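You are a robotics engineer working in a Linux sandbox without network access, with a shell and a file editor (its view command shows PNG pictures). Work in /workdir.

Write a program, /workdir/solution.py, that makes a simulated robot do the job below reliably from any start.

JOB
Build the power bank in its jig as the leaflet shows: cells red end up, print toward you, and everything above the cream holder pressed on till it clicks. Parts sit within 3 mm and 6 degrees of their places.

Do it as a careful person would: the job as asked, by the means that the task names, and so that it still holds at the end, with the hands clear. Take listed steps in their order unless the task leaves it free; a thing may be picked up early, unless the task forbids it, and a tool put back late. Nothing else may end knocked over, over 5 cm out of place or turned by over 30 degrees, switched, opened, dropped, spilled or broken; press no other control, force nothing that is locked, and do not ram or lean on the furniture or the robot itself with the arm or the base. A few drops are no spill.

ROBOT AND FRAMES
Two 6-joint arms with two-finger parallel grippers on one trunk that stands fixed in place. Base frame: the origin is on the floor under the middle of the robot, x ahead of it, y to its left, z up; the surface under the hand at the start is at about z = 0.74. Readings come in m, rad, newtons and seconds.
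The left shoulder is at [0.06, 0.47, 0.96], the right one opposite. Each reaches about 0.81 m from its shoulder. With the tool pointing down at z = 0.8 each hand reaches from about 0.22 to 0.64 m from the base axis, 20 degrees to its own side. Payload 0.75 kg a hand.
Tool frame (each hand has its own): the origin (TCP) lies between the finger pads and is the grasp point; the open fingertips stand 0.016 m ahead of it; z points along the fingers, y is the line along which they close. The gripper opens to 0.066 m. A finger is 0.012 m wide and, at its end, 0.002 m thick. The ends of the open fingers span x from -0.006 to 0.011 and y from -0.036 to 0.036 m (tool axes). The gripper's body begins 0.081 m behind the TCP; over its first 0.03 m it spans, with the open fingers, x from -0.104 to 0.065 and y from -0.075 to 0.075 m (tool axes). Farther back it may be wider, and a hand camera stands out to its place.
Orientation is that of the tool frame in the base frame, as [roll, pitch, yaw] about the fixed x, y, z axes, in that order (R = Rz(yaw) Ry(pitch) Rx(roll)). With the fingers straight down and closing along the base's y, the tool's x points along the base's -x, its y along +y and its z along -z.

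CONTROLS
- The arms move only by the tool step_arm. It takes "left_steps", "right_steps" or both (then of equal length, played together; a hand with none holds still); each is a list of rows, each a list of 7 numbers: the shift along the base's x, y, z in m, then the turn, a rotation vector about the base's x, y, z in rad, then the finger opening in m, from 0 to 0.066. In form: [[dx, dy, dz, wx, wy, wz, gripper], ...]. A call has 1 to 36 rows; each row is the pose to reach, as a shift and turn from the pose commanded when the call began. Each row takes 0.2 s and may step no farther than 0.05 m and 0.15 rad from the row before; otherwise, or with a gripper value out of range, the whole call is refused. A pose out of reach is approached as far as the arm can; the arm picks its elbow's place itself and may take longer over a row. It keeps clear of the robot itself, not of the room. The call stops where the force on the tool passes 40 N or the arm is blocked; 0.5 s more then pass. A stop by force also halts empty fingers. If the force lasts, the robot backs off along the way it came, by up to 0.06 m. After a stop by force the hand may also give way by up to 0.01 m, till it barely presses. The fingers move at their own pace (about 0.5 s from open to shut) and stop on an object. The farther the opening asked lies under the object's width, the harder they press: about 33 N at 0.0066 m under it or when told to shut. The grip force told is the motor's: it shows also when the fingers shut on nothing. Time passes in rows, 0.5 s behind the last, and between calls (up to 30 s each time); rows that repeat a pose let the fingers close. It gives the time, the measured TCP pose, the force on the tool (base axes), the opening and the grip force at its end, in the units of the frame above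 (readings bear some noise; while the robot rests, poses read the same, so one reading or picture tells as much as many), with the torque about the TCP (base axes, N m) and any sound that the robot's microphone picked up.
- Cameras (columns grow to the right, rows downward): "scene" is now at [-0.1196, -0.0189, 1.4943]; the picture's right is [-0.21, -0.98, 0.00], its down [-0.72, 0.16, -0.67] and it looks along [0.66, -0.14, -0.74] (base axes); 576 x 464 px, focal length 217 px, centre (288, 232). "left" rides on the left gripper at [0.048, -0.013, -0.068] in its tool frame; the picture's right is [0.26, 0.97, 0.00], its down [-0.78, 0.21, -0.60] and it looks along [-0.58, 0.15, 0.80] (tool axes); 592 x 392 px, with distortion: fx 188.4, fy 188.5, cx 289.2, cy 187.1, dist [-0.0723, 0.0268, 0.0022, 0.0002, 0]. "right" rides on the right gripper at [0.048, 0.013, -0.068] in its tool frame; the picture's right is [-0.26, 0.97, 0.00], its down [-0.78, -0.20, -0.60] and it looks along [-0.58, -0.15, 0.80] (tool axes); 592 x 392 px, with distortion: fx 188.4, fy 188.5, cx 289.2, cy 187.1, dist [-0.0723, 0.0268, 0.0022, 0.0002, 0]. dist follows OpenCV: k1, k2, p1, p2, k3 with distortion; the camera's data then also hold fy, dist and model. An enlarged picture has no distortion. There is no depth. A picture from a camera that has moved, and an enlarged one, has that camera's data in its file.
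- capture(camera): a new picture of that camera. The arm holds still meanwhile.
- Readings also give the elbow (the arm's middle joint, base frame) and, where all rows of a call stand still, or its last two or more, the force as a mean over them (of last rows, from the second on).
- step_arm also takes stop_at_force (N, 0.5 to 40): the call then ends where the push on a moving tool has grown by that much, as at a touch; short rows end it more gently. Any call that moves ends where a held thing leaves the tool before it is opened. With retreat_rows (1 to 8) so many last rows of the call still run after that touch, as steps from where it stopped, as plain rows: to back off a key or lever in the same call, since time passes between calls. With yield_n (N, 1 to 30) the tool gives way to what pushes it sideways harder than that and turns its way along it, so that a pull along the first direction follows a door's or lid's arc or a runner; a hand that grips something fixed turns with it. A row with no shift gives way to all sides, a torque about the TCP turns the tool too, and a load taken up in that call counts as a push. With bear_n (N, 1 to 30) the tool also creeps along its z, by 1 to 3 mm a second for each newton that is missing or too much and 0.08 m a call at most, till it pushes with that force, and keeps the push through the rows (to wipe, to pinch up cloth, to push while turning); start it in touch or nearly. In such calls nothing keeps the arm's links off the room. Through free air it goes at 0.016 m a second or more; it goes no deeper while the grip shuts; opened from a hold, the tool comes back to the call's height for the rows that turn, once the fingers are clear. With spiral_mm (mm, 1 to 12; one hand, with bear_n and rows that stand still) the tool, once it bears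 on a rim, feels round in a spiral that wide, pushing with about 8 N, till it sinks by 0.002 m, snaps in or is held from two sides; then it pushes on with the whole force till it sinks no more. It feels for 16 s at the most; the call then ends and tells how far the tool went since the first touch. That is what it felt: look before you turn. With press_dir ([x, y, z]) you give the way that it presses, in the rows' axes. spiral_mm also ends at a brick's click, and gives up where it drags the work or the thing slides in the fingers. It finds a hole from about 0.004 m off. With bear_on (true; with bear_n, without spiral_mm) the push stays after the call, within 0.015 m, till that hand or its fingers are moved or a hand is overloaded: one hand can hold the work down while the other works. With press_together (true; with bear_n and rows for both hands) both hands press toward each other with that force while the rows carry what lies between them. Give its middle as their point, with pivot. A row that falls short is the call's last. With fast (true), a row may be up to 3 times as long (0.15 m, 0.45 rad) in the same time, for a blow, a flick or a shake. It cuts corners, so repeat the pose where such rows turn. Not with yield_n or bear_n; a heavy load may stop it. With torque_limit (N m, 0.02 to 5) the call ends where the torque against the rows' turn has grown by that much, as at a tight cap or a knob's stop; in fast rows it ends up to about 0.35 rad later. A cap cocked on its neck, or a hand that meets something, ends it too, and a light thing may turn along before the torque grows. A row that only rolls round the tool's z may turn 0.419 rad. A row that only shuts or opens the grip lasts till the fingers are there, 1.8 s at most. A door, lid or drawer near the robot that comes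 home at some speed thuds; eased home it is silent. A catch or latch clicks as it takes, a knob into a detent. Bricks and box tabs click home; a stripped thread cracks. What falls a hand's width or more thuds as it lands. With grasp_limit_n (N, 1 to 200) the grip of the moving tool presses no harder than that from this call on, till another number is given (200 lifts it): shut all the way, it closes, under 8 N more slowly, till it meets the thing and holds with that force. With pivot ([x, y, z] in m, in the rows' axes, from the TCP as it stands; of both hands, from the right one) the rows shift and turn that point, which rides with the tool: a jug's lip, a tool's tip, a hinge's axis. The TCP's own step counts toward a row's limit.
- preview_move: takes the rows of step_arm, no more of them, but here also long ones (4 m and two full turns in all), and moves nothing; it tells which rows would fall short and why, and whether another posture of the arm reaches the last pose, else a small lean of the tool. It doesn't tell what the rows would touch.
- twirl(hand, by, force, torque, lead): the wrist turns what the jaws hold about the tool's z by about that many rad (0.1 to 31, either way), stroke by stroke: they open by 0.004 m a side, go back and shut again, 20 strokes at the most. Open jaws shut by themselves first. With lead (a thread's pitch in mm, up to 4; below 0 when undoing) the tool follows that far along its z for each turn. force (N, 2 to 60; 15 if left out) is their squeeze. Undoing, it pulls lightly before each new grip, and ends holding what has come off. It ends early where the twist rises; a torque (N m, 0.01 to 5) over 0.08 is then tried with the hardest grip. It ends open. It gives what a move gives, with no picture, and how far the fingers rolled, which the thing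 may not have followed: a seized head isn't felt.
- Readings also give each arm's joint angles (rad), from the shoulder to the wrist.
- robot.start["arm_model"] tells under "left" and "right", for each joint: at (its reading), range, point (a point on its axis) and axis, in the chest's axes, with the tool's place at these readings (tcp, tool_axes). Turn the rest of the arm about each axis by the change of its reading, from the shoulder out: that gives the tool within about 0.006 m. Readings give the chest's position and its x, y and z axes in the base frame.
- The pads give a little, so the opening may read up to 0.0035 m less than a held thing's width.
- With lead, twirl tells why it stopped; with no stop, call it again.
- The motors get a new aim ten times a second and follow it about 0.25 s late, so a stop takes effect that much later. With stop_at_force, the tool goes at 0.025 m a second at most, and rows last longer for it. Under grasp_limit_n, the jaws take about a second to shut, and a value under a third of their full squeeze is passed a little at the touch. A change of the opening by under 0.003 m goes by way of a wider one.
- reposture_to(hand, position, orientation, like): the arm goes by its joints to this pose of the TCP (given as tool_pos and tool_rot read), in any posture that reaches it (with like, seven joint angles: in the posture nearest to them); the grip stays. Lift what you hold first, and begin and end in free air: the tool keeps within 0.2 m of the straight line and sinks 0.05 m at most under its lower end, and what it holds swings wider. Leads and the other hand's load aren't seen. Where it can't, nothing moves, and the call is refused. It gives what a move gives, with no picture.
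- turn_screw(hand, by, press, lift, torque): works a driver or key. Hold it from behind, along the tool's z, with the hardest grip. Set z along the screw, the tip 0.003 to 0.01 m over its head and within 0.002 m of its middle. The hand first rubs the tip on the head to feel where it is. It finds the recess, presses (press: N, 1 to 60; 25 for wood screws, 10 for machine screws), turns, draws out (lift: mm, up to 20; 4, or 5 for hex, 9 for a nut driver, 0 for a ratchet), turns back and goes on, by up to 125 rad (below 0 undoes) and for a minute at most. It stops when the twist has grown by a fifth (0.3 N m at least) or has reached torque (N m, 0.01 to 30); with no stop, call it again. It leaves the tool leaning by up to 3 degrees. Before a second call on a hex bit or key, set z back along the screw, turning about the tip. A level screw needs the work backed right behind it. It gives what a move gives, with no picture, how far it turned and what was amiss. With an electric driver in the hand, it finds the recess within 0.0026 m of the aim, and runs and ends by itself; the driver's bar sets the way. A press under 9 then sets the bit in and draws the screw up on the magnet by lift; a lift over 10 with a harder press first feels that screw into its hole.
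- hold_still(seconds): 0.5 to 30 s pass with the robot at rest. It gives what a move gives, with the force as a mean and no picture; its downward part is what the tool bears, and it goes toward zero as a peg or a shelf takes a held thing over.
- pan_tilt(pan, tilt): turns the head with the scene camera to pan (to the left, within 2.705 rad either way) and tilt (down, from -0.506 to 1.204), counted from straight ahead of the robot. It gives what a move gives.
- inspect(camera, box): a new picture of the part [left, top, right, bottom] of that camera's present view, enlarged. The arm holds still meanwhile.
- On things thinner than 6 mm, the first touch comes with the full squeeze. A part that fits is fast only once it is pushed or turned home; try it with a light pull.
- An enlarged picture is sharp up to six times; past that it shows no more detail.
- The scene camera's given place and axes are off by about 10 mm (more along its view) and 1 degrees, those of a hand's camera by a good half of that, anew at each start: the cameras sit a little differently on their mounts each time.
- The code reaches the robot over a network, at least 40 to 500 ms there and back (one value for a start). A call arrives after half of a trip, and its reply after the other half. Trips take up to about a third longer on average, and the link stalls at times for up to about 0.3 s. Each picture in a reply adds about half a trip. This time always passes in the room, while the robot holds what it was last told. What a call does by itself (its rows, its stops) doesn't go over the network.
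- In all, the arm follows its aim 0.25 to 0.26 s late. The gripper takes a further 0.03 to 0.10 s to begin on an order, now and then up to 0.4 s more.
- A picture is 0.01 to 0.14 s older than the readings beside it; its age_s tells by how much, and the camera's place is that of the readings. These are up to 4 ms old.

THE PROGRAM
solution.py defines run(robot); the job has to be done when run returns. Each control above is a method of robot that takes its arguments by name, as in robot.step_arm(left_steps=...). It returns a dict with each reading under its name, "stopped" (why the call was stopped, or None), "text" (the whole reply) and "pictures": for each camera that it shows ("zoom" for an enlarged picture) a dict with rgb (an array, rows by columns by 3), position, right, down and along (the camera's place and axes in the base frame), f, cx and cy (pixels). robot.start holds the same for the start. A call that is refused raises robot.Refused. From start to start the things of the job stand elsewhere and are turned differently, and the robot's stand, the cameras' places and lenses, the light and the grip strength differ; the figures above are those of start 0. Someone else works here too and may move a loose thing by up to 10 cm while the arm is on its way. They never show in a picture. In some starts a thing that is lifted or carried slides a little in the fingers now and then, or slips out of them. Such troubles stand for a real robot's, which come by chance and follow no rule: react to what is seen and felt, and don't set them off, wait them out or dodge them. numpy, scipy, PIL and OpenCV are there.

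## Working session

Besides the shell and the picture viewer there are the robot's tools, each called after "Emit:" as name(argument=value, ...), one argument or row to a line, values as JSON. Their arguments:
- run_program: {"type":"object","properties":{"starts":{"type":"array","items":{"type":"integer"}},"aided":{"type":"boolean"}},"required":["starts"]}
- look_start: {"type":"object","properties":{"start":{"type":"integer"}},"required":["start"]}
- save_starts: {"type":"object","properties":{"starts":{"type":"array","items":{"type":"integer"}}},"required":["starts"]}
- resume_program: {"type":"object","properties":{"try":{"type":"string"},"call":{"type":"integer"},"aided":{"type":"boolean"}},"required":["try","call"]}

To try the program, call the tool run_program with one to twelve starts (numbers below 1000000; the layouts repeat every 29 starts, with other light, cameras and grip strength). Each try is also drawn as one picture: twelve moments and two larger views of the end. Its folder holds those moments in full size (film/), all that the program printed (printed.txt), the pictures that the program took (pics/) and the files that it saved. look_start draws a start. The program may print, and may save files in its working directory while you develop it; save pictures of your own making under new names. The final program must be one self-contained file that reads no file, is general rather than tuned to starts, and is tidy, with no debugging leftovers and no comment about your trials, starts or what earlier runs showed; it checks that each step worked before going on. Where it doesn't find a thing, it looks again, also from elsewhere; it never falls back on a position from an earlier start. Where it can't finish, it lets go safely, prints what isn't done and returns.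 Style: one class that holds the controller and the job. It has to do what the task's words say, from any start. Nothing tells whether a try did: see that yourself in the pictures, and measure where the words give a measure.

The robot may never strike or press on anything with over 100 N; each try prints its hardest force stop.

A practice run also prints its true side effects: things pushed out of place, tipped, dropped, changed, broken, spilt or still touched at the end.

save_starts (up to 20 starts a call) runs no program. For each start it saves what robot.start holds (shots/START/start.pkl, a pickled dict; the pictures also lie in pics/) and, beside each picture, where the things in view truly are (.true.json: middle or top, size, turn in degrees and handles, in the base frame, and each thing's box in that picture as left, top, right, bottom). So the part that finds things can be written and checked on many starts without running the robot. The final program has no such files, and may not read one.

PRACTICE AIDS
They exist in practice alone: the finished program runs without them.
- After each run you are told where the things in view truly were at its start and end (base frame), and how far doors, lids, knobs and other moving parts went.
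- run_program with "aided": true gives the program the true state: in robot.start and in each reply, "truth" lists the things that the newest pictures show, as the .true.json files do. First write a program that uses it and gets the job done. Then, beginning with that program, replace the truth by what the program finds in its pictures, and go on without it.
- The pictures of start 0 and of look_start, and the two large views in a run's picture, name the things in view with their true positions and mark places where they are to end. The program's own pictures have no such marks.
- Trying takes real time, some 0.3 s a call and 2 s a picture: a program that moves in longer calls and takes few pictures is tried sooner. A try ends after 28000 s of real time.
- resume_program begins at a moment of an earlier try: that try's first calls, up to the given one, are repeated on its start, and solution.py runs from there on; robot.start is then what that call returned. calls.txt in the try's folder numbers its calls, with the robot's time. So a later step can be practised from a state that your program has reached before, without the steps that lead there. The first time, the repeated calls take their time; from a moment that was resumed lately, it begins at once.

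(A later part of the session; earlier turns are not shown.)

Emit:
run_program(
  starts=[0,1,4,6,11,12,13,14,15,16,17,18],
  aided=true,
)

```text
start 0: the program ran to its end; ended at 785 s after 563 calls; force stops 0; side effects: none; picture: runs/036_start0/film.png
truly, at the start (base frame, m): teal battery cell middle [0.448, 0.295, 0.78], turned 90.0 degrees; teal battery cell middle [0.448, 0.243, 0.78], turned 130.0 degrees; teal battery cell middle [0.448, 0.191, 0.78], turned 170.0 degrees; teal battery cell middle [0.374, 0.163, 0.772], turned 9.0 degrees; teal battery cell middle [0.546, 0.315, 0.78], turned -15.0 degrees; teal battery cell middle [0.513, 0.243, 0.78], turned -70.0 degrees; teal battery cell middle [0.513, 0.191, 0.78], turned -30.0 degrees; teal battery cell middle [0.513, 0.139, 0.78], turned 10.0 degrees; cream cell holder middle [0.653, 0.305, 0.762], turned 123.0 degrees; red contact rail middle [0.599, 0.088, 0.76], turned -146.0 degrees; red contact rail middle [0.41, 0.046, 0.754], turned 97.0 degrees; green charge board middle [0.5, 0.022, 0.76], turned -90.0 degrees; white charge display middle [0.501, -0.138, 0.756], turned 88.0 degrees; grey case shell middle [0.594, -0.244, 0.792], turned 44.0 degrees; black case lid middle [0.376, -0.318, 0.755], turned 83.0 degrees; orange button cap middle [0.453, -0.2, 0.755], turned -141.0 degrees
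truly, at the end (base frame, m): teal battery cell middle [0.487, 0.281, 0.757], turned -180.0 degrees; teal battery cell middle [0.647, -0.053, 0.784], turned 6.0 degrees; teal battery cell middle [0.603, -0.027, 0.784], turned 124.0 degrees; teal battery cell middle [0.646, -0.027, 0.784], turned 20.0 degrees; teal battery cell middle [0.647, -0.079, 0.784], turned -146.0 degrees; teal battery cell middle [0.647, -0.105, 0.784], turned 164.0 degrees; teal battery cell middle [0.602, -0.053, 0.784], turned -125.0 degrees; teal battery cell middle [0.603, -0.079, 0.784], turned -175.0 degrees; cream cell holder middle [0.654, 0.305, 0.762], turned 122.0 degrees; red contact rail middle [0.6, 0.088, 0.76], turned -146.0 degrees; red contact rail middle [0.411, 0.046, 0.754], turned 97.0 degrees; green charge board middle [0.501, 0.022, 0.76], turned -90.0 degrees; white charge display middle [0.501, -0.138, 0.756], turned 88.0 degrees; grey case shell middle [0.594, -0.244, 0.792], turned 44.0 degrees; black case lid middle [0.376, -0.318, 0.755], turned 83.0 degrees; orange button cap middle [0.453, -0.2, 0.755], turned -141.0 degrees
ce:51 ce:118 ce:52 ce:31 ce:48 ce:70 ce:62 ce-FAILED:79 owed 0
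calls 558 pics 165 real 1048 s cpu 143

start 1: the program ran to its end; ended at 2274 s after 1532 calls; force stops 0; side effects: none; picture: runs/036_start1/film.png
truly, at the start (base frame, m): teal battery cell middle [0.415, 0.4, 0.772], turned -140.0 degrees; teal battery cell middle [0.448, 0.243, 0.78], turned 130.0 degrees; teal battery cell middle [0.448, 0.191, 0.78], turned 170.0 degrees; teal battery cell middle [0.417, -0.076, 0.78], turned -45.0 degrees; teal battery cell middle [0.527, 0.346, 0.772], turned 31.0 degrees; teal battery cell middle [0.513, 0.243, 0.78], turned -70.0 degrees; teal battery cell middle [0.513, 0.191, 0.78], turned -30.0 degrees; teal battery cell middle [0.553, 0.113, 0.78], turned 40.0 degrees; cream cell holder middle [0.65, 0.296, 0.763], turned -165.0 degrees; red contact rail middle [0.376, 0.223, 0.75], turned 45.0 degrees; red contact rail middle [0.535, 0.025, 0.754], turned -108.0 degrees; green charge board middle [0.407, -0.142, 0.759], turned 176.0 degrees; white charge display middle [0.692, -0.215, 0.756], turned -153.0 degrees; grey case shell middle [0.524, -0.305, 0.792], turned 53.0 degrees; black case lid middle [0.638, -0.45, 0.759], turned -14.0 degrees; orange button cap middle [0.394, -0.314, 0.747], turned 145.0 degrees
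truly, at the end (base frame, m): teal battery cell middle [0.644, -0.105, 0.784], turned -27.0 degrees; teal battery cell middle [0.645, -0.079, 0.784], turned -102.0 degrees; teal battery cell middle [0.645, -0.053, 0.784], turned 134.0 degrees; teal battery cell middle [0.645, -0.027, 0.784], turned -3.0 degrees; teal battery cell middle [0.601, -0.027, 0.784], turned 69.0 degrees; teal battery cell middle [0.601, -0.052, 0.784], turned -176.0 degrees; teal battery cell middle [0.601, -0.078, 0.784], turned -151.0 degrees; cream cell holder middle [0.623, -0.066, 0.812], turned -90.0 degrees; red contact rail middle [0.6, -0.066, 0.816], turned -91.0 degrees; red contact rail middle [0.644, -0.066, 0.816], turned -91.0 degrees; green charge board middle [0.622, -0.066, 0.827], turned -91.0 degrees; white charge display middle [0.622, -0.09, 0.832], turned -93.0 degrees; grey case shell middle [0.622, -0.066, 0.796], turned -91.0 degrees; black case lid middle [0.622, -0.066, 0.845], turned -91.0 degrees; orange button cap middle [0.622, -0.107, 0.841], turned -149.0 degrees; white dust plug middle [0.623, -0.029, 0.842], turned 89.0 degrees
ce:55 ce:29 ce:47 ce:28 ce:54 ce:63 ce:66 ce:50 ho:50 ra:40 ra:114 bo:76 di:53 sh:73 li:56 bu:185 pl:132 pl:77 pl:124 owed 0
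[('button', 55, 1, 0), ('button', 0, 1, 0), ('plug', 0, 0, 0), ('plug', 55, 0, 0)]
calls 1506 pics 326 real 2536 s cpu 209

start 4: the program ran to its end; ended at 2422 s after 1610 calls; force stops 1, the hardest at 40 N; side effects: none; picture: runs/036_start4/film.png
truly, at the start (base frame, m): teal battery cell middle [0.458, 0.326, 0.78], turned -139.0 degrees; teal battery cell middle [0.448, 0.243, 0.78], turned 130.0 degrees; teal battery cell middle [0.448, 0.191, 0.78], turned 170.0 degrees; teal battery cell middle [0.332, 0.131, 0.772], turned 120.0 degrees; teal battery cell middle [0.546, 0.315, 0.78], turned -75.0 degrees; teal battery cell middle [0.701, 0.275, 0.78], turned 11.0 degrees; teal battery cell middle [0.513, 0.191, 0.78], turned -30.0 degrees; teal battery cell middle [0.559, 0.136, 0.78], turned -28.0 degrees; cream cell holder middle [0.608, 0.27, 0.763], turned -90.0 degrees; red contact rail middle [0.511, 0.002, 0.754], turned 75.0 degrees; red contact rail middle [0.549, -0.014, 0.754], turned 90.0 degrees; green charge board middle [0.364, -0.071, 0.752], turned -98.0 degrees; white charge display middle [0.35, -0.263, 0.748], turned -1.0 degrees; grey case shell middle [0.583, -0.23, 0.792], turned -77.0 degrees; black case lid middle [0.495, -0.388, 0.759], turned -46.0 degrees; white dust plug middle [0.524, -0.113, 0.758], turned -32.0 degrees
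truly, at the end (base frame, m): teal battery cell middle [0.644, -0.052, 0.784], turned 102.0 degrees; teal battery cell middle [0.644, -0.078, 0.784], turned -30.0 degrees; teal battery cell middle [0.6, -0.026, 0.784], turned 101.0 degrees; teal battery cell middle [0.644, -0.026, 0.784], turned 74.0 degrees; teal battery cell middle [0.644, -0.104, 0.784], turned 111.0 degrees; teal battery cell middle [0.601, -0.103, 0.784], turned 124.0 degrees; teal battery cell middle [0.601, -0.052, 0.784], turned -147.0 degrees; teal battery cell middle [0.601, -0.078, 0.784], turned 123.0 degrees; cream cell holder middle [0.622, -0.065, 0.812], turned 90.0 degrees; red contact rail middle [0.644, -0.065, 0.816], turned 90.0 degrees; red contact rail middle [0.6, -0.065, 0.816], turned 89.0 degrees; green charge board middle [0.622, -0.065, 0.827], turned -90.0 degrees; white charge display middle [0.622, -0.089, 0.832], turned -87.0 degrees; grey case shell middle [0.622, -0.065, 0.796], turned -90.0 degrees; black case lid middle [0.622, -0.065, 0.847], turned -90.0 degrees; orange button cap middle [0.623, -0.107, 0.841], turned -156.0 degrees
ce:61 ce:61 ce:54 ce:31 ce:56 ce:64 ce:76 ce:64 ho:47 ra:47 ra:92 bo:90 di:44 sh:249 li:61 bu:48 pl:61 pl:167 pl:58 owed 0
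[('plug', 55, 0, 0), ('plug', 0, 0, 0), ('button', 0, 1, 0), ('button', 55, 1, 0)]
calls 1579 pics 315 real 2915 s cpu 195

start 6: the program ran to its end; ended at 2080 s after 1522 calls; force stops 0; side effects: none; picture: runs/036_start6/film.png
truly, at the start (base frame, m): teal battery cell middle [0.582, 0.378, 0.772], turned 7.0 degrees; teal battery cell middle [0.448, 0.243, 0.78], turned 130.0 degrees; teal battery cell middle [0.448, 0.191, 0.78], turned 170.0 degrees; teal battery cell middle [0.329, 0.13, 0.772], turned -180.0 degrees; teal battery cell middle [0.694, 0.284, 0.78], turned 103.0 degrees; teal battery cell middle [0.513, 0.243, 0.78], turned -70.0 degrees; teal battery cell middle [0.513, 0.191, 0.78], turned -30.0 degrees; teal battery cell middle [0.556, 0.123, 0.78], turned -125.0 degrees; cream cell holder middle [0.608, 0.27, 0.763], turned -90.0 degrees; red contact rail middle [0.509, -0.099, 0.754], turned -68.0 degrees; red contact rail middle [0.616, 0.032, 0.754], turned 9.0 degrees; green charge board middle [0.375, 0.034, 0.752], turned 101.0 degrees; white charge display middle [0.517, -0.23, 0.756], turned -14.0 degrees; grey case shell middle [0.636, -0.186, 0.792], turned -173.0 degrees; black case lid middle [0.49, -0.493, 0.757], turned -62.0 degrees; orange button cap middle [0.302, -0.177, 0.747], turned 102.0 degrees
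truly, at the end (base frame, m): teal battery cell middle [0.644, -0.105, 0.784], turned 175.0 degrees; teal battery cell middle [0.644, -0.053, 0.784], turned -25.0 degrees; teal battery cell middle [0.644, -0.079, 0.784], turned 21.0 degrees; teal battery cell middle [0.644, -0.027, 0.784], turned 119.0 degrees; teal battery cell middle [0.599, -0.105, 0.784], turned -98.0 degrees; teal battery cell middle [0.6, -0.027, 0.784], turned -23.0 degrees; teal battery cell middle [0.6, -0.053, 0.784], turned -150.0 degrees; teal battery cell middle [0.6, -0.079, 0.784], turned 37.0 degrees; cream cell holder middle [0.622, -0.066, 0.812], turned 90.0 degrees; red contact rail middle [0.644, -0.066, 0.816], turned 89.0 degrees; green charge board middle [0.622, -0.066, 0.827], turned -90.0 degrees; white charge display middle [0.622, -0.09, 0.832], turned -90.0 degrees; grey case shell middle [0.622, -0.066, 0.796], turned -90.0 degrees; black case lid middle [0.622, -0.066, 0.845], turned -90.0 degrees; orange button cap middle [0.622, -0.108, 0.841], turned -58.0 degrees; white dust plug middle [0.622, -0.029, 0.842], turned 88.0 degrees
ce:51 ce:53 ce:49 ce:31 ce:53 ce:62 ce:74 ce:47 ho:59 ra:71 ra:89 bo:74 di:35 sh:170 li:55 bu:75 pl:38 pl:39 pl:206 owed 1
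[('plug', 55, 0, 0), ('plug', 0, 0, 0), ('button', 0, 1, 0), ('button', 55, 1, 0)]
calls 1496 pics 303 real 2462 s cpu 189

start 11: the program ran to its end; ended at 961 s after 701 calls; force stops 0; side effects: none; picture: runs/036_start11/film.png
truly, at the start (base frame, m): teal battery cell middle [0.448, 0.295, 0.78], turned 90.0 degrees; teal battery cell middle [0.448, 0.243, 0.78], turned 130.0 degrees; teal battery cell middle [0.448, 0.191, 0.78], turned 170.0 degrees; teal battery cell middle [0.335, -0.028, 0.772], turned 149.0 degrees; teal battery cell middle [0.63, 0.394, 0.772], turned -65.0 degrees; teal battery cell middle [0.538, 0.229, 0.78], turned 67.0 degrees; teal battery cell middle [0.513, 0.191, 0.78], turned -30.0 degrees; teal battery cell middle [0.513, 0.139, 0.78], turned 10.0 degrees; cream cell holder middle [0.608, 0.27, 0.763], turned -90.0 degrees; red contact rail middle [0.583, 0.125, 0.76], turned -90.0 degrees; red contact rail middle [0.701, 0.142, 0.754], turned -106.0 degrees; green charge board middle [0.395, -0.001, 0.752], turned 106.0 degrees; white charge display middle [0.39, -0.437, 0.749], turned 169.0 degrees; grey case shell middle [0.53, -0.437, 0.792], turned 89.0 degrees; black case lid middle [0.707, -0.383, 0.759], turned 126.0 degrees; orange button cap middle [0.418, -0.361, 0.755], turned -10.0 degrees
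truly, at the end (base frame, m): teal battery cell middle [0.646, -0.052, 0.784], turned -62.0 degrees; teal battery cell middle [0.646, -0.078, 0.784], turned 21.0 degrees; teal battery cell middle [0.602, -0.027, 0.784], turned 92.0 degrees; teal battery cell middle [0.645, -0.027, 0.784], turned 96.0 degrees; teal battery cell middle [0.646, -0.104, 0.784], turned 154.0 degrees; teal battery cell middle [0.601, -0.105, 0.784], turned 3.0 degrees; teal battery cell middle [0.602, -0.078, 0.784], turned -135.0 degrees; teal battery cell middle [0.602, -0.052, 0.784], turned -152.0 degrees; cream cell holder middle [0.624, -0.065, 0.812], turned 90.0 degrees; red contact rail middle [0.601, -0.065, 0.816], turned -90.0 degrees; red contact rail middle [0.74, 0.147, 0.747], turned -90.0 degrees; green charge board middle [0.395, -0.001, 0.752], turned 106.0 degrees; white charge display middle [0.39, -0.437, 0.749], turned 169.0 degrees; grey case shell middle [0.53, -0.437, 0.792], turned 89.0 degrees; black case lid middle [0.707, -0.383, 0.759], turned 126.0 degrees; orange button cap middle [0.418, -0.361, 0.755], turned -10.0 degrees
ce:51 ce:63 ce:60 ce:31 ce:66 ce:91 ce:67 ce:41 ho:45 ra:54 ra-FAILED:78 owed 1
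calls 694 pics 227 real 1232 s cpu 163

start 12: the program ran to its end; ended at 1881 s after 1414 calls; force stops 0; side effects: none; picture: runs/036_start12/film.png
truly, at the start (base frame, m): teal battery cell middle [0.391, 0.378, 0.772], turned -102.0 degrees; teal battery cell middle [0.448, 0.243, 0.78], turned 130.0 degrees; teal battery cell middle [0.372, 0.156, 0.749], turned -91.0 degrees; teal battery cell middle [0.347, -0.013, 0.772], turned -26.0 degrees; teal battery cell middle [0.573, 0.4, 0.772], turned 155.0 degrees; teal battery cell middle [0.714, 0.253, 0.78], turned -32.0 degrees; teal battery cell middle [0.513, 0.191, 0.78], turned -30.0 degrees; teal battery cell middle [0.541, 0.132, 0.78], turned -85.0 degrees; cream cell holder middle [0.641, 0.278, 0.763], turned 94.0 degrees; red contact rail middle [0.531, 0.052, 0.754], turned -71.0 degrees; red contact rail middle [0.409, 0.089, 0.754], turned 13.0 degrees; green charge board middle [0.506, -0.147, 0.759], turned 6.0 degrees; white charge display middle [0.702, -0.263, 0.756], turned -13.0 degrees; grey case shell middle [0.356, -0.347, 0.789], turned 141.0 degrees; black case lid middle [0.351, -0.185, 0.755], turned 143.0 degrees; white dust plug middle [0.477, -0.441, 0.758], turned 120.0 degrees
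truly, at the end (base frame, m): teal battery cell middle [0.645, -0.079, 0.784], turned 32.0 degrees; teal battery cell middle [0.601, -0.026, 0.784], turned -176.0 degrees; teal battery cell middle [0.601, -0.104, 0.784], turned 167.0 degrees; teal battery cell middle [0.645, -0.026, 0.784], turned -80.0 degrees; teal battery cell middle [0.645, -0.053, 0.784], turned 34.0 degrees; teal battery cell middle [0.601, -0.079, 0.784], turned 139.0 degrees; teal battery cell middle [0.645, -0.105, 0.784], turned -140.0 degrees; cream cell holder middle [0.623, -0.066, 0.812], turned -91.0 degrees; red contact rail middle [0.645, -0.066, 0.816], turned -92.0 degrees; red contact rail middle [0.601, -0.066, 0.816], turned -91.0 degrees; green charge board middle [0.623, -0.066, 0.827], turned -91.0 degrees; white charge display middle [0.623, -0.09, 0.832], turned -91.0 degrees; grey case shell middle [0.623, -0.066, 0.796], turned -90.0 degrees; black case lid middle [0.623, -0.066, 0.845], turned -90.0 degrees; orange button cap middle [0.624, -0.108, 0.846], turned -10.0 degrees; white dust plug middle [0.476, -0.441, 0.758], turned 119.0 degrees
ce:47 ce:47 ce:59 ce:31 ce:65 ce:45 ce:47 ce:44 ho:46 ra:69 ra:60 bo:49 di:134 sh:50 li:63 bu-FAILED:481 owed 1
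calls 1384 pics 338 real 2110 s cpu 205

start 13: the program ran to its end; ended at 2242 s after 1725 calls; force stops 0; side effects: none; picture: runs/036_start13/film.png
truly, at the start (base frame, m): teal battery cell middle [0.589, 0.422, 0.772], turned 48.0 degrees; teal battery cell middle [0.473, 0.31, 0.78], turned 82.0 degrees; teal battery cell middle [0.448, 0.191, 0.78], turned 170.0 degrees; teal battery cell middle [0.394, 0.002, 0.772], turned 103.0 degrees; teal battery cell middle [0.667, 0.386, 0.772], turned 131.0 degrees; teal battery cell middle [0.513, 0.243, 0.78], turned -70.0 degrees; teal battery cell middle [0.513, 0.191, 0.78], turned -30.0 degrees; teal battery cell middle [0.694, 0.159, 0.78], turned 78.0 degrees; cream cell holder middle [0.608, 0.27, 0.763], turned -90.0 degrees; red contact rail middle [0.507, -0.08, 0.754], turned 102.0 degrees; red contact rail middle [0.718, 0.234, 0.754], turned 17.0 degrees; green charge board middle [0.376, 0.318, 0.753], turned -158.0 degrees; white charge display middle [0.641, -0.163, 0.756], turned -169.0 degrees; grey case shell middle [0.376, -0.137, 0.789], turned -79.0 degrees; black case lid middle [0.59, -0.35, 0.759], turned -89.0 degrees; white dust plug middle [0.344, 0.009, 0.75], turned 103.0 degrees
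truly, at the end (base frame, m): teal battery cell middle [0.643, -0.027, 0.784], turned -23.0 degrees; teal battery cell middle [0.599, -0.027, 0.784], turned 87.0 degrees; teal battery cell middle [0.599, -0.052, 0.784], turned 53.0 degrees; teal battery cell middle [0.644, -0.053, 0.784], turned 136.0 degrees; teal battery cell middle [0.644, -0.079, 0.784], turned 66.0 degrees; teal battery cell middle [0.599, -0.079, 0.784], turned 130.0 degrees; teal battery cell middle [0.599, -0.105, 0.784], turned 80.0 degrees; teal battery cell middle [0.644, -0.105, 0.784], turned -31.0 degrees; cream cell holder middle [0.621, -0.066, 0.812], turned 90.0 degrees; red contact rail middle [0.599, -0.066, 0.816], turned 90.0 degrees; red contact rail middle [0.643, -0.066, 0.816], turned -91.0 degrees; green charge board middle [0.621, -0.066, 0.827], turned -90.0 degrees; white charge display middle [0.621, -0.09, 0.831], turned -91.0 degrees; grey case shell middle [0.621, -0.066, 0.796], turned -90.0 degrees; black case lid middle [0.621, -0.066, 0.845], turned -90.0 degrees; orange button cap middle [0.621, -0.107, 0.841], turned 99.0 degrees
ce:68 ce:27 ce:49 ce:36 ce:45 ce:70 ce:51 ce:48 ho:47 ra:60 ra:63 bo:86 di:42 sh:53 li:46 bu:83 pl:239 pl:201 pl:199 owed 2
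[]
calls 1699 pics 333 real 2790 s cpu 207

start 14: the program ran to its end; ended at 2150 s after 1511 calls; force stops 0; side effects: none; picture: runs/036_start14/film.png
truly, at the start (base frame, m): teal battery cell middle [0.564, 0.394, 0.772], turned -54.0 degrees; teal battery cell middle [0.448, 0.243, 0.78], turned 130.0 degrees; teal battery cell middle [0.448, 0.191, 0.78], turned 170.0 degrees; teal battery cell middle [0.433, 0.071, 0.78], turned 75.0 degrees; teal battery cell middle [0.546, 0.328, 0.78], turned 117.0 degrees; teal battery cell middle [0.698, 0.231, 0.78], turned -92.0 degrees; teal battery cell middle [0.513, 0.191, 0.78], turned -30.0 degrees; teal battery cell middle [0.513, 0.139, 0.78], turned 10.0 degrees; cream cell holder middle [0.608, 0.27, 0.763], turned -90.0 degrees; red contact rail middle [0.529, 0.067, 0.754], turned -14.0 degrees; red contact rail middle [0.361, 0.196, 0.75], turned 120.0 degrees; green charge board middle [0.356, -0.034, 0.752], turned 148.0 degrees; grey case shell middle [0.592, -0.235, 0.792], turned -140.0 degrees; black case lid middle [0.371, -0.286, 0.756], turned -74.0 degrees; white dust plug middle [0.483, -0.488, 0.75], turned -78.0 degrees; white dust plug middle [0.415, -0.423, 0.758], turned -154.0 degrees
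truly, at the end (base frame, m): teal battery cell middle [0.645, -0.051, 0.784], turned -21.0 degrees; teal battery cell middle [0.6, -0.025, 0.784], turned 122.0 degrees; teal battery cell middle [0.645, -0.025, 0.784], turned 105.0 degrees; teal battery cell middle [0.645, -0.078, 0.784], turned -34.0 degrees; teal battery cell middle [0.6, -0.103, 0.784], turned 81.0 degrees; teal battery cell middle [0.6, -0.051, 0.784], turned -129.0 degrees; teal battery cell middle [0.601, -0.077, 0.784], turned -178.0 degrees; cream cell holder middle [0.622, -0.064, 0.812], turned 90.0 degrees; red contact rail middle [0.644, -0.064, 0.816], turned -91.0 degrees; red contact rail middle [0.6, -0.064, 0.816], turned 90.0 degrees; green charge board middle [0.622, -0.064, 0.827], turned -90.0 degrees; white charge display middle [0.622, -0.088, 0.832], turned -89.0 degrees; grey case shell middle [0.622, -0.064, 0.796], turned -90.0 degrees; black case lid middle [0.622, -0.064, 0.845], turned -90.0 degrees; orange button cap middle [0.622, -0.106, 0.841], turned 97.0 degrees; white dust plug middle [0.623, -0.048, 0.845], turned -88.0 degrees
ce:63 ce:53 ce:60 ce:31 ce:56 ce:47 ce:52 ce:45 ho:54 ra:68 ra:69 bo:76 di:110 sh:49 li:189 bu:223 pl:39 pl:45 pl-FAILED:114 owed 1
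calls 1490 pics 366 real 2384 s cpu 233

start 15: the program ran to its end; ended at 2298 s after 1450 calls; force stops 0; side effects: none; picture: runs/036_start15/film.png
truly, at the start (base frame, m): teal battery cell middle [0.561, 0.397, 0.772], turned 141.0 degrees; teal battery cell middle [0.448, 0.243, 0.78], turned 130.0 degrees; teal battery cell middle [0.448, 0.191, 0.78], turned 170.0 degrees; teal battery cell middle [0.326, -0.083, 0.772], turned 168.0 degrees; teal battery cell middle [0.612, 0.393, 0.772], turned -143.0 degrees; teal battery cell middle [0.539, 0.25, 0.78], turned 143.0 degrees; teal battery cell middle [0.701, 0.186, 0.78], turned 160.0 degrees; teal battery cell middle [0.513, 0.139, 0.78], turned 10.0 degrees; cream cell holder middle [0.608, 0.27, 0.763], turned -90.0 degrees; red contact rail middle [0.37, 0.037, 0.75], turned 46.0 degrees; red contact rail middle [0.531, 0.031, 0.754], turned 130.0 degrees; green charge board middle [0.382, -0.118, 0.752], turned 92.0 degrees; white charge display middle [0.447, -0.324, 0.756], turned 82.0 degrees; grey case shell middle [0.557, -0.235, 0.792], turned 38.0 degrees; black case lid middle [0.459, -0.47, 0.758], turned 45.0 degrees; orange button cap middle [0.371, -0.233, 0.747], turned 134.0 degrees
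truly, at the end (base frame, m): teal battery cell middle [0.644, -0.104, 0.784], turned -18.0 degrees; teal battery cell middle [0.644, -0.052, 0.784], turned -8.0 degrees; teal battery cell middle [0.644, -0.078, 0.784], turned 24.0 degrees; teal battery cell middle [0.644, -0.026, 0.784], turned 129.0 degrees; teal battery cell middle [0.6, -0.052, 0.784], turned 74.0 degrees; teal battery cell middle [0.601, -0.026, 0.784], turned -169.0 degrees; teal battery cell middle [0.6, -0.103, 0.784], turned 33.0 degrees; teal battery cell middle [0.487, -0.072, 0.757], turned -1.0 degrees; cream cell holder middle [0.622, -0.065, 0.812], turned 89.0 degrees; red contact rail middle [0.6, -0.065, 0.816], turned 89.0 degrees; red contact rail middle [0.644, -0.065, 0.816], turned 88.0 degrees; green charge board middle [0.622, -0.065, 0.827], turned -91.0 degrees; white charge display middle [0.622, -0.089, 0.832], turned -91.0 degrees; grey case shell middle [0.622, -0.065, 0.796], turned -91.0 degrees; black case lid middle [0.622, -0.065, 0.845], turned -91.0 degrees; orange button cap middle [0.622, -0.106, 0.841], turned 23.0 degrees
ce:50 ce:50 ce:53 ce:37 ce:53 ce:63 ce:61 ce:154 ho:56 ra:30 ra:64 bo:98 di:65 sh:108 li:64 bu:73 pl:36 pl:78 pl:87 owed 0
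[('button', 55, 1, 0), ('button', 0, 1, 0), ('plug', 0, 0, 0), ('plug', 55, 0, 0)]
calls 1427 pics 321 real 2523 s cpu 194

start 16: the program ran to its end; ended at 1589 s after 1189 calls; force stops 0; side effects: none; picture: runs/036_start16/film.png
truly, at the start (base frame, m): teal battery cell middle [0.448, 0.295, 0.78], turned 90.0 degrees; teal battery cell middle [0.474, 0.244, 0.78], turned -176.0 degrees; teal battery cell middle [0.359, 0.108, 0.772], turned -141.0 degrees; teal battery cell middle [0.421, -0.172, 0.78], turned 84.0 degrees; teal battery cell middle [0.513, 0.295, 0.78], turned -110.0 degrees; teal battery cell middle [0.544, 0.239, 0.78], turned 120.0 degrees; teal battery cell middle [0.513, 0.191, 0.78], turned -30.0 degrees; teal battery cell middle [0.546, 0.122, 0.78], turned 147.0 degrees; cream cell holder middle [0.608, 0.27, 0.763], turned -90.0 degrees; red contact rail middle [0.356, 0.194, 0.75], turned 171.0 degrees; red contact rail middle [0.399, -0.007, 0.753], turned -33.0 degrees; green charge board middle [0.442, -0.077, 0.76], turned -179.0 degrees; white charge display middle [0.47, -0.376, 0.756], turned 9.0 degrees; grey case shell middle [0.632, -0.211, 0.792], turned -174.0 degrees; black case lid middle [0.724, -0.382, 0.759], turned 108.0 degrees; orange button cap middle [0.51, -0.2, 0.755], turned -120.0 degrees
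truly, at the end (base frame, m): teal battery cell middle [0.644, -0.078, 0.784], turned -77.0 degrees; teal battery cell middle [0.644, -0.105, 0.784], turned 3.0 degrees; teal battery cell middle [0.644, -0.053, 0.784], turned 138.0 degrees; teal battery cell middle [0.644, -0.027, 0.784], turned 148.0 degrees; teal battery cell middle [0.6, -0.027, 0.784], turned -65.0 degrees; teal battery cell middle [0.6, -0.079, 0.784], turned -8.0 degrees; teal battery cell middle [0.601, -0.052, 0.784], turned 149.0 degrees; cream cell holder middle [0.622, -0.066, 0.812], turned 90.0 degrees; red contact rail middle [0.644, -0.065, 0.816], turned -91.0 degrees; red contact rail middle [0.6, -0.065, 0.816], turned -90.0 degrees; green charge board middle [0.622, -0.065, 0.827], turned -89.0 degrees; white charge display middle [0.623, -0.089, 0.832], turned -89.0 degrees; grey case shell middle [0.622, -0.065, 0.796], turned -90.0 degrees; black case lid middle [0.622, -0.065, 0.845], turned -90.0 degrees; orange button cap middle [0.623, -0.107, 0.841], turned -56.0 degrees; white dust plug middle [0.621, -0.047, 0.845], turned 89.0 degrees
ce:51 ce:32 ce:72 ce:31 ce:52 ce:62 ce:48 ce:53 ho:58 ra:46 ra:59 bo:86 di:71 sh:57 li:94 bu:65 pl:33 pl:46 pl-FAILED:105 owed 1
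calls 1168 pics 291 real 1852 s cpu 207

start 17: the program ran to its end; ended at 1072 s after 647 calls; force stops 0; side effects: none; picture: runs/036_start17/film.png
truly, at the start (base frame, m): teal battery cell middle [0.448, 0.295, 0.78], turned 90.0 degrees; teal battery cell middle [0.448, 0.243, 0.78], turned 130.0 degrees; teal battery cell middle [0.448, 0.191, 0.78], turned 170.0 degrees; teal battery cell middle [0.41, 0.068, 0.78], turned -114.0 degrees; teal battery cell middle [0.548, 0.32, 0.78], turned -112.0 degrees; teal battery cell middle [0.635, 0.208, 0.78], turned -69.0 degrees; teal battery cell middle [0.684, 0.168, 0.78], turned -71.0 degrees; teal battery cell middle [0.549, 0.128, 0.78], turned -121.0 degrees; cream cell holder middle [0.628, 0.309, 0.762], turned -103.0 degrees; red contact rail middle [0.367, 0.181, 0.75], turned 122.0 degrees; red contact rail middle [0.656, 0.068, 0.754], turned 31.0 degrees; green charge board middle [0.414, -0.004, 0.761], turned 5.0 degrees; white charge display middle [0.568, 0.035, 0.756], turned 95.0 degrees; grey case shell middle [0.388, -0.341, 0.79], turned 64.0 degrees; black case lid middle [0.608, -0.43, 0.759], turned 63.0 degrees; white dust plug middle [0.351, -0.154, 0.75], turned 117.0 degrees
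truly, at the end (base frame, m): teal battery cell middle [0.646, -0.051, 0.784], turned -39.0 degrees; teal battery cell middle [0.646, -0.077, 0.784], turned -6.0 degrees; teal battery cell middle [0.602, -0.025, 0.784], turned 164.0 degrees; teal battery cell middle [0.646, -0.025, 0.784], turned -78.0 degrees; teal battery cell middle [0.646, -0.103, 0.784], turned 111.0 degrees; teal battery cell middle [0.602, -0.077, 0.784], turned 107.0 degrees; teal battery cell middle [0.602, -0.103, 0.784], turned 107.0 degrees; teal battery cell middle [0.602, -0.052, 0.784], turned 47.0 degrees; cream cell holder middle [0.624, -0.064, 0.812], turned -90.0 degrees; red contact rail middle [0.602, -0.064, 0.816], turned 90.0 degrees; red contact rail middle [0.656, 0.068, 0.754], turned 31.0 degrees; green charge board middle [0.414, -0.004, 0.761], turned 5.0 degrees; white charge display middle [0.568, 0.035, 0.756], turned 95.0 degrees; grey case shell middle [0.388, -0.341, 0.79], turned 64.0 degrees; black case lid middle [0.608, -0.43, 0.759], turned 63.0 degrees; orange button cap middle [0.554, -0.254, 0.755], turned -11.0 degrees
ce:61 ce:53 ce:51 ce:31 ce:64 ce:61 ce:62 ce:49 ho:54 ra:52 ra-FAILED:52 owed 1
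calls 637 pics 187 real 1220 s cpu 138

start 18: the program ran to its end; ended at 2095 s after 1243 calls; force stops 0; side effects: none; picture: runs/036_start18/film.png
truly, at the start (base frame, m): teal battery cell middle [0.478, 0.308, 0.78], turned 161.0 degrees; teal battery cell middle [0.448, 0.243, 0.78], turned 130.0 degrees; teal battery cell middle [0.448, 0.191, 0.78], turned 170.0 degrees; teal battery cell middle [0.375, -0.094, 0.749], turned -90.0 degrees; teal battery cell middle [0.55, 0.313, 0.78], turned -150.0 degrees; teal battery cell middle [0.513, 0.243, 0.78], turned -70.0 degrees; teal battery cell middle [0.513, 0.191, 0.78], turned -30.0 degrees; teal battery cell middle [0.622, 0.127, 0.78], turned 160.0 degrees; cream cell holder middle [0.608, 0.27, 0.763], turned -90.0 degrees; red contact rail middle [0.54, -0.07, 0.754], turned -80.0 degrees; red contact rail middle [0.701, 0.29, 0.754], turned -72.0 degrees; green charge board middle [0.367, -0.019, 0.752], turned 121.0 degrees; white charge display middle [0.541, 0.039, 0.756], turned -99.0 degrees; grey case shell middle [0.728, -0.407, 0.791], turned 117.0 degrees; black case lid middle [0.477, -0.337, 0.759], turned 174.0 degrees; orange button cap middle [0.618, -0.409, 0.755], turned 161.0 degrees
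truly, at the end (base frame, m): teal battery cell middle [0.645, -0.052, 0.784], turned 33.0 degrees; teal battery cell middle [0.601, -0.027, 0.784], turned 154.0 degrees; teal battery cell middle [0.645, -0.104, 0.784], turned -30.0 degrees; teal battery cell middle [0.644, -0.026, 0.784], turned -177.0 degrees; teal battery cell middle [0.645, -0.079, 0.784], turned 103.0 degrees; teal battery cell middle [0.601, -0.053, 0.784], turned -160.0 degrees; teal battery cell middle [0.601, -0.079, 0.784], turned -121.0 degrees; cream cell holder middle [0.622, -0.065, 0.812], turned 90.0 degrees; red contact rail middle [0.6, -0.066, 0.816], turned 90.0 degrees; red contact rail middle [0.644, -0.066, 0.816], turned -91.0 degrees; green charge board middle [0.622, -0.066, 0.827], turned -89.0 degrees; white charge display middle [0.623, -0.09, 0.832], turned -88.0 degrees; grey case shell middle [0.622, -0.066, 0.796], turned -90.0 degrees; black case lid middle [0.622, -0.066, 0.845], turned -90.0 degrees; orange button cap middle [0.623, -0.107, 0.841], turned -112.0 degrees; white dust plug middle [0.622, -0.048, 0.844], turned 89.0 degrees
ce:46 ce:50 ce:49 ce:30 ce:58 ce:48 ce:47 ce:42 ho:48 ra:63 ra:62 bo:82 di:65 sh:99 li:50 bu:75 pl:57 pl:40 pl:75 owed 0
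[('plug', 55, 0, 0), ('plug', 0, 0, 0), ('button', 0, 1, 0), ('button', 55, 1, 0)]
calls 1232 pics 289 real 2272 s cpu 178
```

```bash
cd /workdir/runs; for s in 0 1 4 6 11 12 13 14 15 16 17 18; do echo "--- $s"; grep -h "^== \|Snag\|STOPPED" 036_start$s/log.txt | awk '/^== /{h=$2" @"$(NF-4); if($2=="EXTRA")h="EXTRA"; next} {if(h!=last){printf "[%s] ",h; last=h}; sub(/Snag: /,""); printf "%s ", substr($0,1,70)} END{print ""}'; done
```

```text
--- 0
[cell @97] the cell slipped out of the fingers.   STOPPED 119 stopped in row 1 (left hand): the held thing left the to the right arm was stopped.   STOPPED 143 stopped in row 7 (left hand): the held thing left the to the cell slipped out of the fingers. [cell @478] the fingers missed the cell. there is no way to take the cell. there is no way to take the cell. there is no way to take the cell. there is no way to take the cell. the fingers missed the cell. 
--- 1
[rail @528] the way leads out of reach. [plug @1294] the fingers missed the plug. 
--- 4
[shell @833]   STOPPED 883 stopped in row 6 (right hand): the force on the tool pas the right arm was stopped. [plug @1252] the plug is not in its seat. 
--- 6

--- 11
[cell @97] the left arm fell short. [cell @160] the left arm fell short. [cell @251] the left arm fell short. [cell @317] the fingers missed the cell. the cell is not where it was. [cell @408]   STOPPED 441 stopped in row 7 (right hand): the held thing left the t the cell slipped out of the fingers. [rail @615] the fingers missed the rail. there is no way to take the rail. there is no way to take the rail. there is no way to take the rail. there is no way to take the rail. there is no way to take the rail. 
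--- 12
[display @655]   STOPPED 702 stopped in row 3 (right hand): the held thing left the t the display slipped out of the fingers. [button @902] the button does not go home. the button is not in its seat. the button is not in its seat. the button is not in its seat. the button is not in its seat. the button is not in its seat. 
--- 13
[plug @920] the plug is not in its seat. 
--- 14
[rail @507]   STOPPED 549 stopped in row 5 (right hand): the held thing left the t the right arm was stopped. [lid @879] the lid does not enter its seat. there is no place to set down the lid. there is no place to set down the lid. there is no place to set down the lid. [button @1068]   STOPPED 1094 stopped in row 3 (right hand): the held thing left the  the button slipped out of the fingers. the fingers missed the button. the button is not in its seat. [plug @1375] the plug is not in its seat. the fingers missed the plug. there is no way to take the plug. there is no way to take the plug. there is no way to take the plug. there is no way to take the plug. 
--- 15
[cell @413] the cell is not in its seat. 
--- 16
[plug @1062] the plug is not in its seat. there is no way to take the plug. there is no way to take the plug. there is no way to take the plug. there is no way to take the plug. there is no way to take the plug. 
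--- 17
[rail @584] there is no way to take the rail. there is no way to take the rail. there is no way to take the rail. there is no way to take the rail. there is no way to take the rail. there is no way to take the rail. 
--- 18
```

```bash
cd /workdir/runs; awk '/^== cell/{n++} n==8' 036_start0/log.txt | cut -c1-170 | head -70
```

```text
== cell [ 39. -22.   4.] call 478 real 844 owed 0
   examined cell 1.71 [   1.9    3.9   -2.    66.1 -107.3 -147. ] tilt 90
  chart [1.9 4.9]
  pick 34.6 left [ 0.165 -1.005 13.975] 0.0185
   488 far 0.95/47 [-0.6  0.2 -2.5] [  2. -54.  -4.] sd [0.2 0.1 0.8] [39. 13.  3.]
   490 near 0.92/47 [-0.4 -0.3 -0.5] [-2. -7.  1.] sd [0.1 0.1 0.5] [39. 10.  3.]
   496 at  [-0.3  1.5  7.7] [ 1.  0. -1.] 
   opening 0.3 for 18.5
Snag: the fingers missed the cell.
   examined cell 1.54 [  66.1    6.3    1.3 -127.4  -76.  3050.5] tilt 92
  chart [1.9 4.9]
  pick inf
Snag: there is no way to take the cell.
   examined cell 1.47 [  -64.9     2.5    -3.8   146.2   -17.6 -3136.4] tilt 86
  chart [1.9 4.9]
  pick inf
Snag: there is no way to take the cell.
   examined cell 1.39 [-1.4  0.2  3.9 16.7 63.4 18.4] tilt 90
  chart [1.9 4.9]
  pick inf
Snag: there is no way to take the cell.
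   examined cell 1.40 [  67.2   -3.6    1.   -42.1   28.4 3120.8] tilt 92
  chart [1.9 4.9]
  pick inf
Snag: there is no way to take the cell.
   examined cell 1.42 [  -66.      1.5     1.2    76.4   151.2 -3126.3] tilt 89
  chart [1.9 4.9]
  pick 48.2 left [ 0.373 -0.024 57.055] 0.0185
   545 far 0.84/88 [ 0.7 -2.2 -1.8] [-3.  6.  6.] sd [0.4 0.2 0.8] [39.  7.  3.]
   547 near 0.85/88 [-0.1  0.4  0.2] [ 1. -1.  1.] sd [0.3 0.1 0.5] [37.  5.  2.]
   549 at  [-0.7  0.   1. ] [-0.  6. -1.] 
   opening 0.0 for 18.5
Snag: the fingers missed the cell.
ce:51 ce:118 ce:52 ce:31 ce:48 ce:70 ce:62 ce-FAILED:79 owed 0
calls 558 pics 165 real 1048 s cpu 143
```

```bash
cd /workdir/runs; awk '/^== cell/{n++} /^== holder/{n++} n==8' 036_start15/log.txt | cut -c1-170 | head -110; cat ../dev/tr.py; cat ../dev/lk.py
```

```text
== cell [ 39. -22.   4.] call 413 real 750 owed 0
   examined cell 1.23 [    0.      0.2    63.6 -3129.9  -152.     12.3] tilt 179
  chart [2.9 5.9]
  pick 6.1 left [ 0.732 -2.732 16.828] 0.0185
   423 far 0.87/57 [-0.5  1.3  0.8] [-12.  -5.  -5.] sd [0.1 0.9 0.5] [ 8.  2. 39.]
   425 near 0.83/57 [-0.   0.   0.5] [ 2.  3. -2.] sd [0.1 0.6 0.3] [ 6.  2. 38.]
   427 at  [ 0.8 -0.6  0.2] [-2. -1. -2.] 
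   opening 17.6 for 18.5
   430 in hand 0.88/51 [-2.  -0.5  1.3] [-15.  44.   3.] sd [0.1 0.7 0.3] [ 7.  3. 35.]
  move left pass 5.9
   434 in hand 0.87/51 [1.3 0.1 0.5] [ 4. -5. -8.] sd [0.7 0.1 0.6] [28. 14. 23.]
   437 far 0.72/82 [ 1.5 -0.1  2.9] [ 4. 35.  7.] sd [1.  0.1 0.4] [21.  4. 15.]
   439 near 0.77/83 [ 0.8 -0.1  0.5] [1. 5. 3.] sd [0.7 0.1 0.3] [19.  4. 13.]
   440 at  [ 1.1 -0.3 -0.1] [ 3.  6. -1.] 
   opening 17.2 for 18.5
   444 in hand 0.69/66 [ 0.4 -0.   0.4] [5. 3. 1.] sd [0.7 0.2 0.4] [21.  4. 14.]
  move right seat 3.4
   lowest 0.0 [0.8 1.2 1.2 1.2 1.6 1.6 2.  2.1 2.1]
   449 stack right 0.72/113 [ 0.1 -0.4  0.2] [-10.  -6.  -4.] sd [0.2 0.1 0.4] [3. 3. 2.]
   449   thing 0.56/61 [-0.5  0.1  0.1] [ 9. 12.  2.] sd [0.2 0.2 0.7] [ 5.  5. 14.]
   peck 452 [0. 0.] 0.8 [-2.3  0.3 22.7] [-0.1  0.6  9.4] [-21. -15.   5.] [10.2, 8.1, -3.5]
   sunk [1.2 0.5 2.4] [ 8. -5.  7.] [1.8, 1.9, 5.4]
   456 stack right 0.72/152 [-0.1  0.4 -1.3] [2. 5. 0.] sd [0.2 0.2 0.4] [2. 3. 3.]
   456   thing 0.92/70 [-25.   -0.3   1.5] [13.  5.  1.] sd [0.5 0.5 1.1] [ 7.  8. 69.]
   seated 0.92 [-25.   -0.3   2.7  12.7   5.1   1. ]
   460 stack left 0.73/171 [-1.5 -0.2 -0. ] [1. 2. 2.] sd [0.4 0.1 0.3] [2. 2. 1.]
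   460   thing 0.93/57 [-0.   0.6 -2.1] [ -6. -38.   3.] sd [0.6 0.2 0.4] [ 4.  7. 29.]
   seated 0.93 [-25.    0.3   0.6   6.4 -32.5   3.8]
Snag: the cell is not in its seat.
  chart [2.9 5.9]
  pick 4.5 right [-1.061  1.061 54.402] 0.0185
   472 far 0.86/61 [-1.1  1.1  1.1] [14. 44.  4.] sd [0.7 1.3 0.8] [11.  6. 39.]
   474 near 0.83/60 [-0.4  0.5 -0.2] [8. 4. 0.] sd [0.6 0.9 0.5] [ 8.  5. 38.]
   480 at  [-0.7  1.1  1.8] [10.  7. -3.] 
   opening 17.2 for 18.5
   483 in hand 0.81/84 [ 1.2  1.5 -0.7] [-25.  19.  12.] sd [0.3 0.4 0.4] [ 5.  4. 32.]
  move right seat 3.4
   lowest 0.0 [3.4 4.4 5.4 5.8 5.8 5.8 6.  6.  6. ]
   486 stack right 0.55/598 [-0.   0.2  0.1] [-0.  1. -2.] sd [0.3 0.2 0.4] [3. 3. 2.]
   486   thing 0.79/53 [ 18.6 -10.5   5.3] [-141. -284.    8.] sd [0.5 0.5 0.6] [21. 13. 62.]
   peck 491 [0. 0.] 6.3 [-0.6 -4.8 25.5] [  0.9 -13.6  15.2] [-12. -12. -16.] [9.1, 2.5, -0.6]
   sunk [  5.8 -13.4  14.9] [ 15.  18. -14.] [-2.3, -4.7, 14.5]
   494 stack right 0.44/508 [-0.6 -0.   0.6] [-1.  2. -1.] sd [0.4 0.2 0.2] [4. 3. 2.]
   494   thing 0.35/54 [1.8 1.4 0.5] [ 18. -21.   4.] sd [0.7 0.5 0.4] [ 8. 11. 15.]
   peck 499 [0. 0.] 6.0 [-2.  -4.8 23. ] [  1.5 -10.1  15. ] [-13. -12. -10.] [10.1, 3.8, -1.8]
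   sunk [  8.3 -10.7  14.9] [ 25.  15. -13.] [2.9, -1.6, 11.1]
   peck 506 [0. 0.] 4.6 [-1.4 -3.6 23.4] [ 1.1 -8.3 15.5] [-20. -14.  -8.] [10.7, 4.1, -2.4]
   513 stack right 0.50/517 [-0.6 -0.6 -0.2] [ 0.  1. -1.] sd [0.3 0.2 0.2] [4. 3. 3.]
   513   thing 0.32/52 [ 2.8  0.9 -0.9] [ 15. -26.   5.] sd [0.7 0.5 0.7] [ 8. 12. 15.]
   514 stack left 0.56/262 [-1.5 -0.5 -0.1] [ 0.  1. -1.] sd [0.5 0.2 0.3] [3. 2. 1.]
   514   thing 0.27/54 [0.4 1.2 2.8] [ 5. -4.  3.] sd [1.  0.5 0.3] [11. 13. 15.]
   peck 519 [0. 0.] 5.0 [-0.8 -3.8 22.7] [ 2.2 -8.6 15.5] [-15.  -8. -13.] [9.3, 4.9, -1.9]
   peck 525 [0. 0.] 3.9 [ 0.5 -2.  24.9] [ 2.4 -8.5 15.4] [-13. -15. -10.] [10.2, 5.0, -1.3]
   sunk [ 9.6 -9.3 15.1] [ 28.  14. -15.] [1.2, -5.8, 13.5]
   peck 532 [0. 0.] 3.4 [-2.  -2.7 22.8] [ 1.5 -8.2 15.9] [-18. -10. -13.] [11.5, 5.4, -2.1]
   534 stack right 0.48/515 [-0.2 -0.6  0.2] [1. 1. 0.] sd [0.3 0.2 0.2] [4. 3. 3.]
   534   thing 0.30/82 [ 1.5  1.9 -0.7] [ 29. -19.   4.] sd [0.9 0.6 0.4] [ 9. 13. 15.]
   535 stack left 0.56/251 [-0.4 -1.1  0.1] [ 0.  1. -0.] sd [0.5 0.2 0.3] [3. 2. 1.]
   535   thing 0.25/55 [0.5 0.7 2.9] [-0. -5.  2.] sd [1.  0.5 0.3] [ 9. 13. 15.]
   peck 540 [0. 0.] 3.5 [-0.9 -2.6 24.4] [ 1.9 -7.9 15.3] [-24.  -8. -15.] [10.5, 5.6, -1.5]
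   sunk [ 8.9 -7.6 15. ] [ 22.  23. -15.] [5.2, -5.1, 10.9]
   peck 547 [0. 0.] 2.9 [-0.8 -2.  24.4] [ 1.9 -8.8 15.1] [-19.  -7. -14.] [10.7, 3.8, -1.5]
   sunk [ 9.5 -7.9 14.7] [ 20.  26. -16.] [1.5, -5.5, 12.4]
   peck 554 [0. 0.] 1.9 [-0.5 -0.5 25.7] [ 0.4 -6.9 15.5] [-20.  -7. -15.] [10.1, 5.1, -1.6]
   sunk [ 7.8 -7.7 14.9] [ 16.  20. -22.] [2.1, -5.9, 13.7]
   557 stack right 0.53/515 [-0.6 -0.4 -0.1] [1. 0. 1.] sd [0.3 0.2 0.2] [3. 3. 3.]
   557   thing 0.41/67 [2.4 2.9 1. ] [ 38. -31.   7.] sd [0.5 0.4 0.4] [ 7. 10. 15.]
   558 stack left 0.58/255 [-0.6 -0.1  0.1] [0. 1. 3.] sd [0.5 0.2 0.3] [3. 2. 1.]
   558   thing 0.19/60 [ 0.7 -1.1  2.3] [-20. -11.  -1.] sd [0.8 0.2 0.3] [ 8. 12. 15.]
   peck 563 [0.2 0. ] 13.0 [-4.8  9.8 18.1] [ 0.4 13.4 11. ] [-23. -11.   5.] [9.4, 7.6, -4.0]
   sunk [ 5.3 14.1 10.5] [ 8. 20.  2.] [1.8, 2.2, 8.7]
   567 stack right 0.51/442 [1.  1.1 0. ] [ 1. -2.  8.] sd [0.3 0.3 0.2] [3. 3. 3.]
   567   thing 0.69/72 [-0.1  0.1 -1.9] [24. 24. -0.] sd [0.5 0.4 0.4] [ 8.  8. 30.]
   seated 0.69 [-0.1  0.1  1.1 23.6 24.4 -0.3]
"""tr.py run name n0 n1 : truth of things named so (mm, X = -y - 65, Y = x - 622.5, z-748)"""
import pickle,sys,numpy as np
L,V=pickle.load(open('/workdir/runs/%s/log.pkl'%sys.argv[1],'rb'))
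last=None
for e in L:
    if int(sys.argv[3])<=e['n']<=int(sys.argv[4]) and 'truth' in e:
        s=' | '.join('%g %g %g y%g t%g'%(round(-t['centre'][1]*1e3-65),round(t['centre'][0]*1e3-623),round(t['centre'][2]*1e3-748),t['yaw'],t['tilt']) for t in e['truth'] if any(k in t['name'] for k in sys.argv[2].split(',')))
        if s!=last: print(e['n'],e['call'][:7],s)
        last=s
"""lk.py run cols scale n n n : views with the believed things drawn in"""
from vw import *
import os
run,cols,sc=sys.argv[1],int(sys.argv[2]),float(sys.argv[3]); L,V=load(run); ims=[]; ns=sorted(V)
for a in sys.argv[4:]:
    plain=a.endswith('p'); n=int(a.rstrip('p')); n=min(ns,key=lambda k:abs(k-n)); p=view(V[n]); nxt=[k for k in ns if k>n]
    job=job_from('%s/state_%04d.pkl'%(run,n))
    im=draw(p,*([] if plain else [(t.part.shape,t.pose) for t in job.things]),gamma=.75,scale=sc); cv2.putText(im,'%d %s'%(n,V[n]['arm']),(4,16),0,.55,(0,255,255),1); ims.append(im)
tile(ims,cols,'/workdir/pics/a.png')
```

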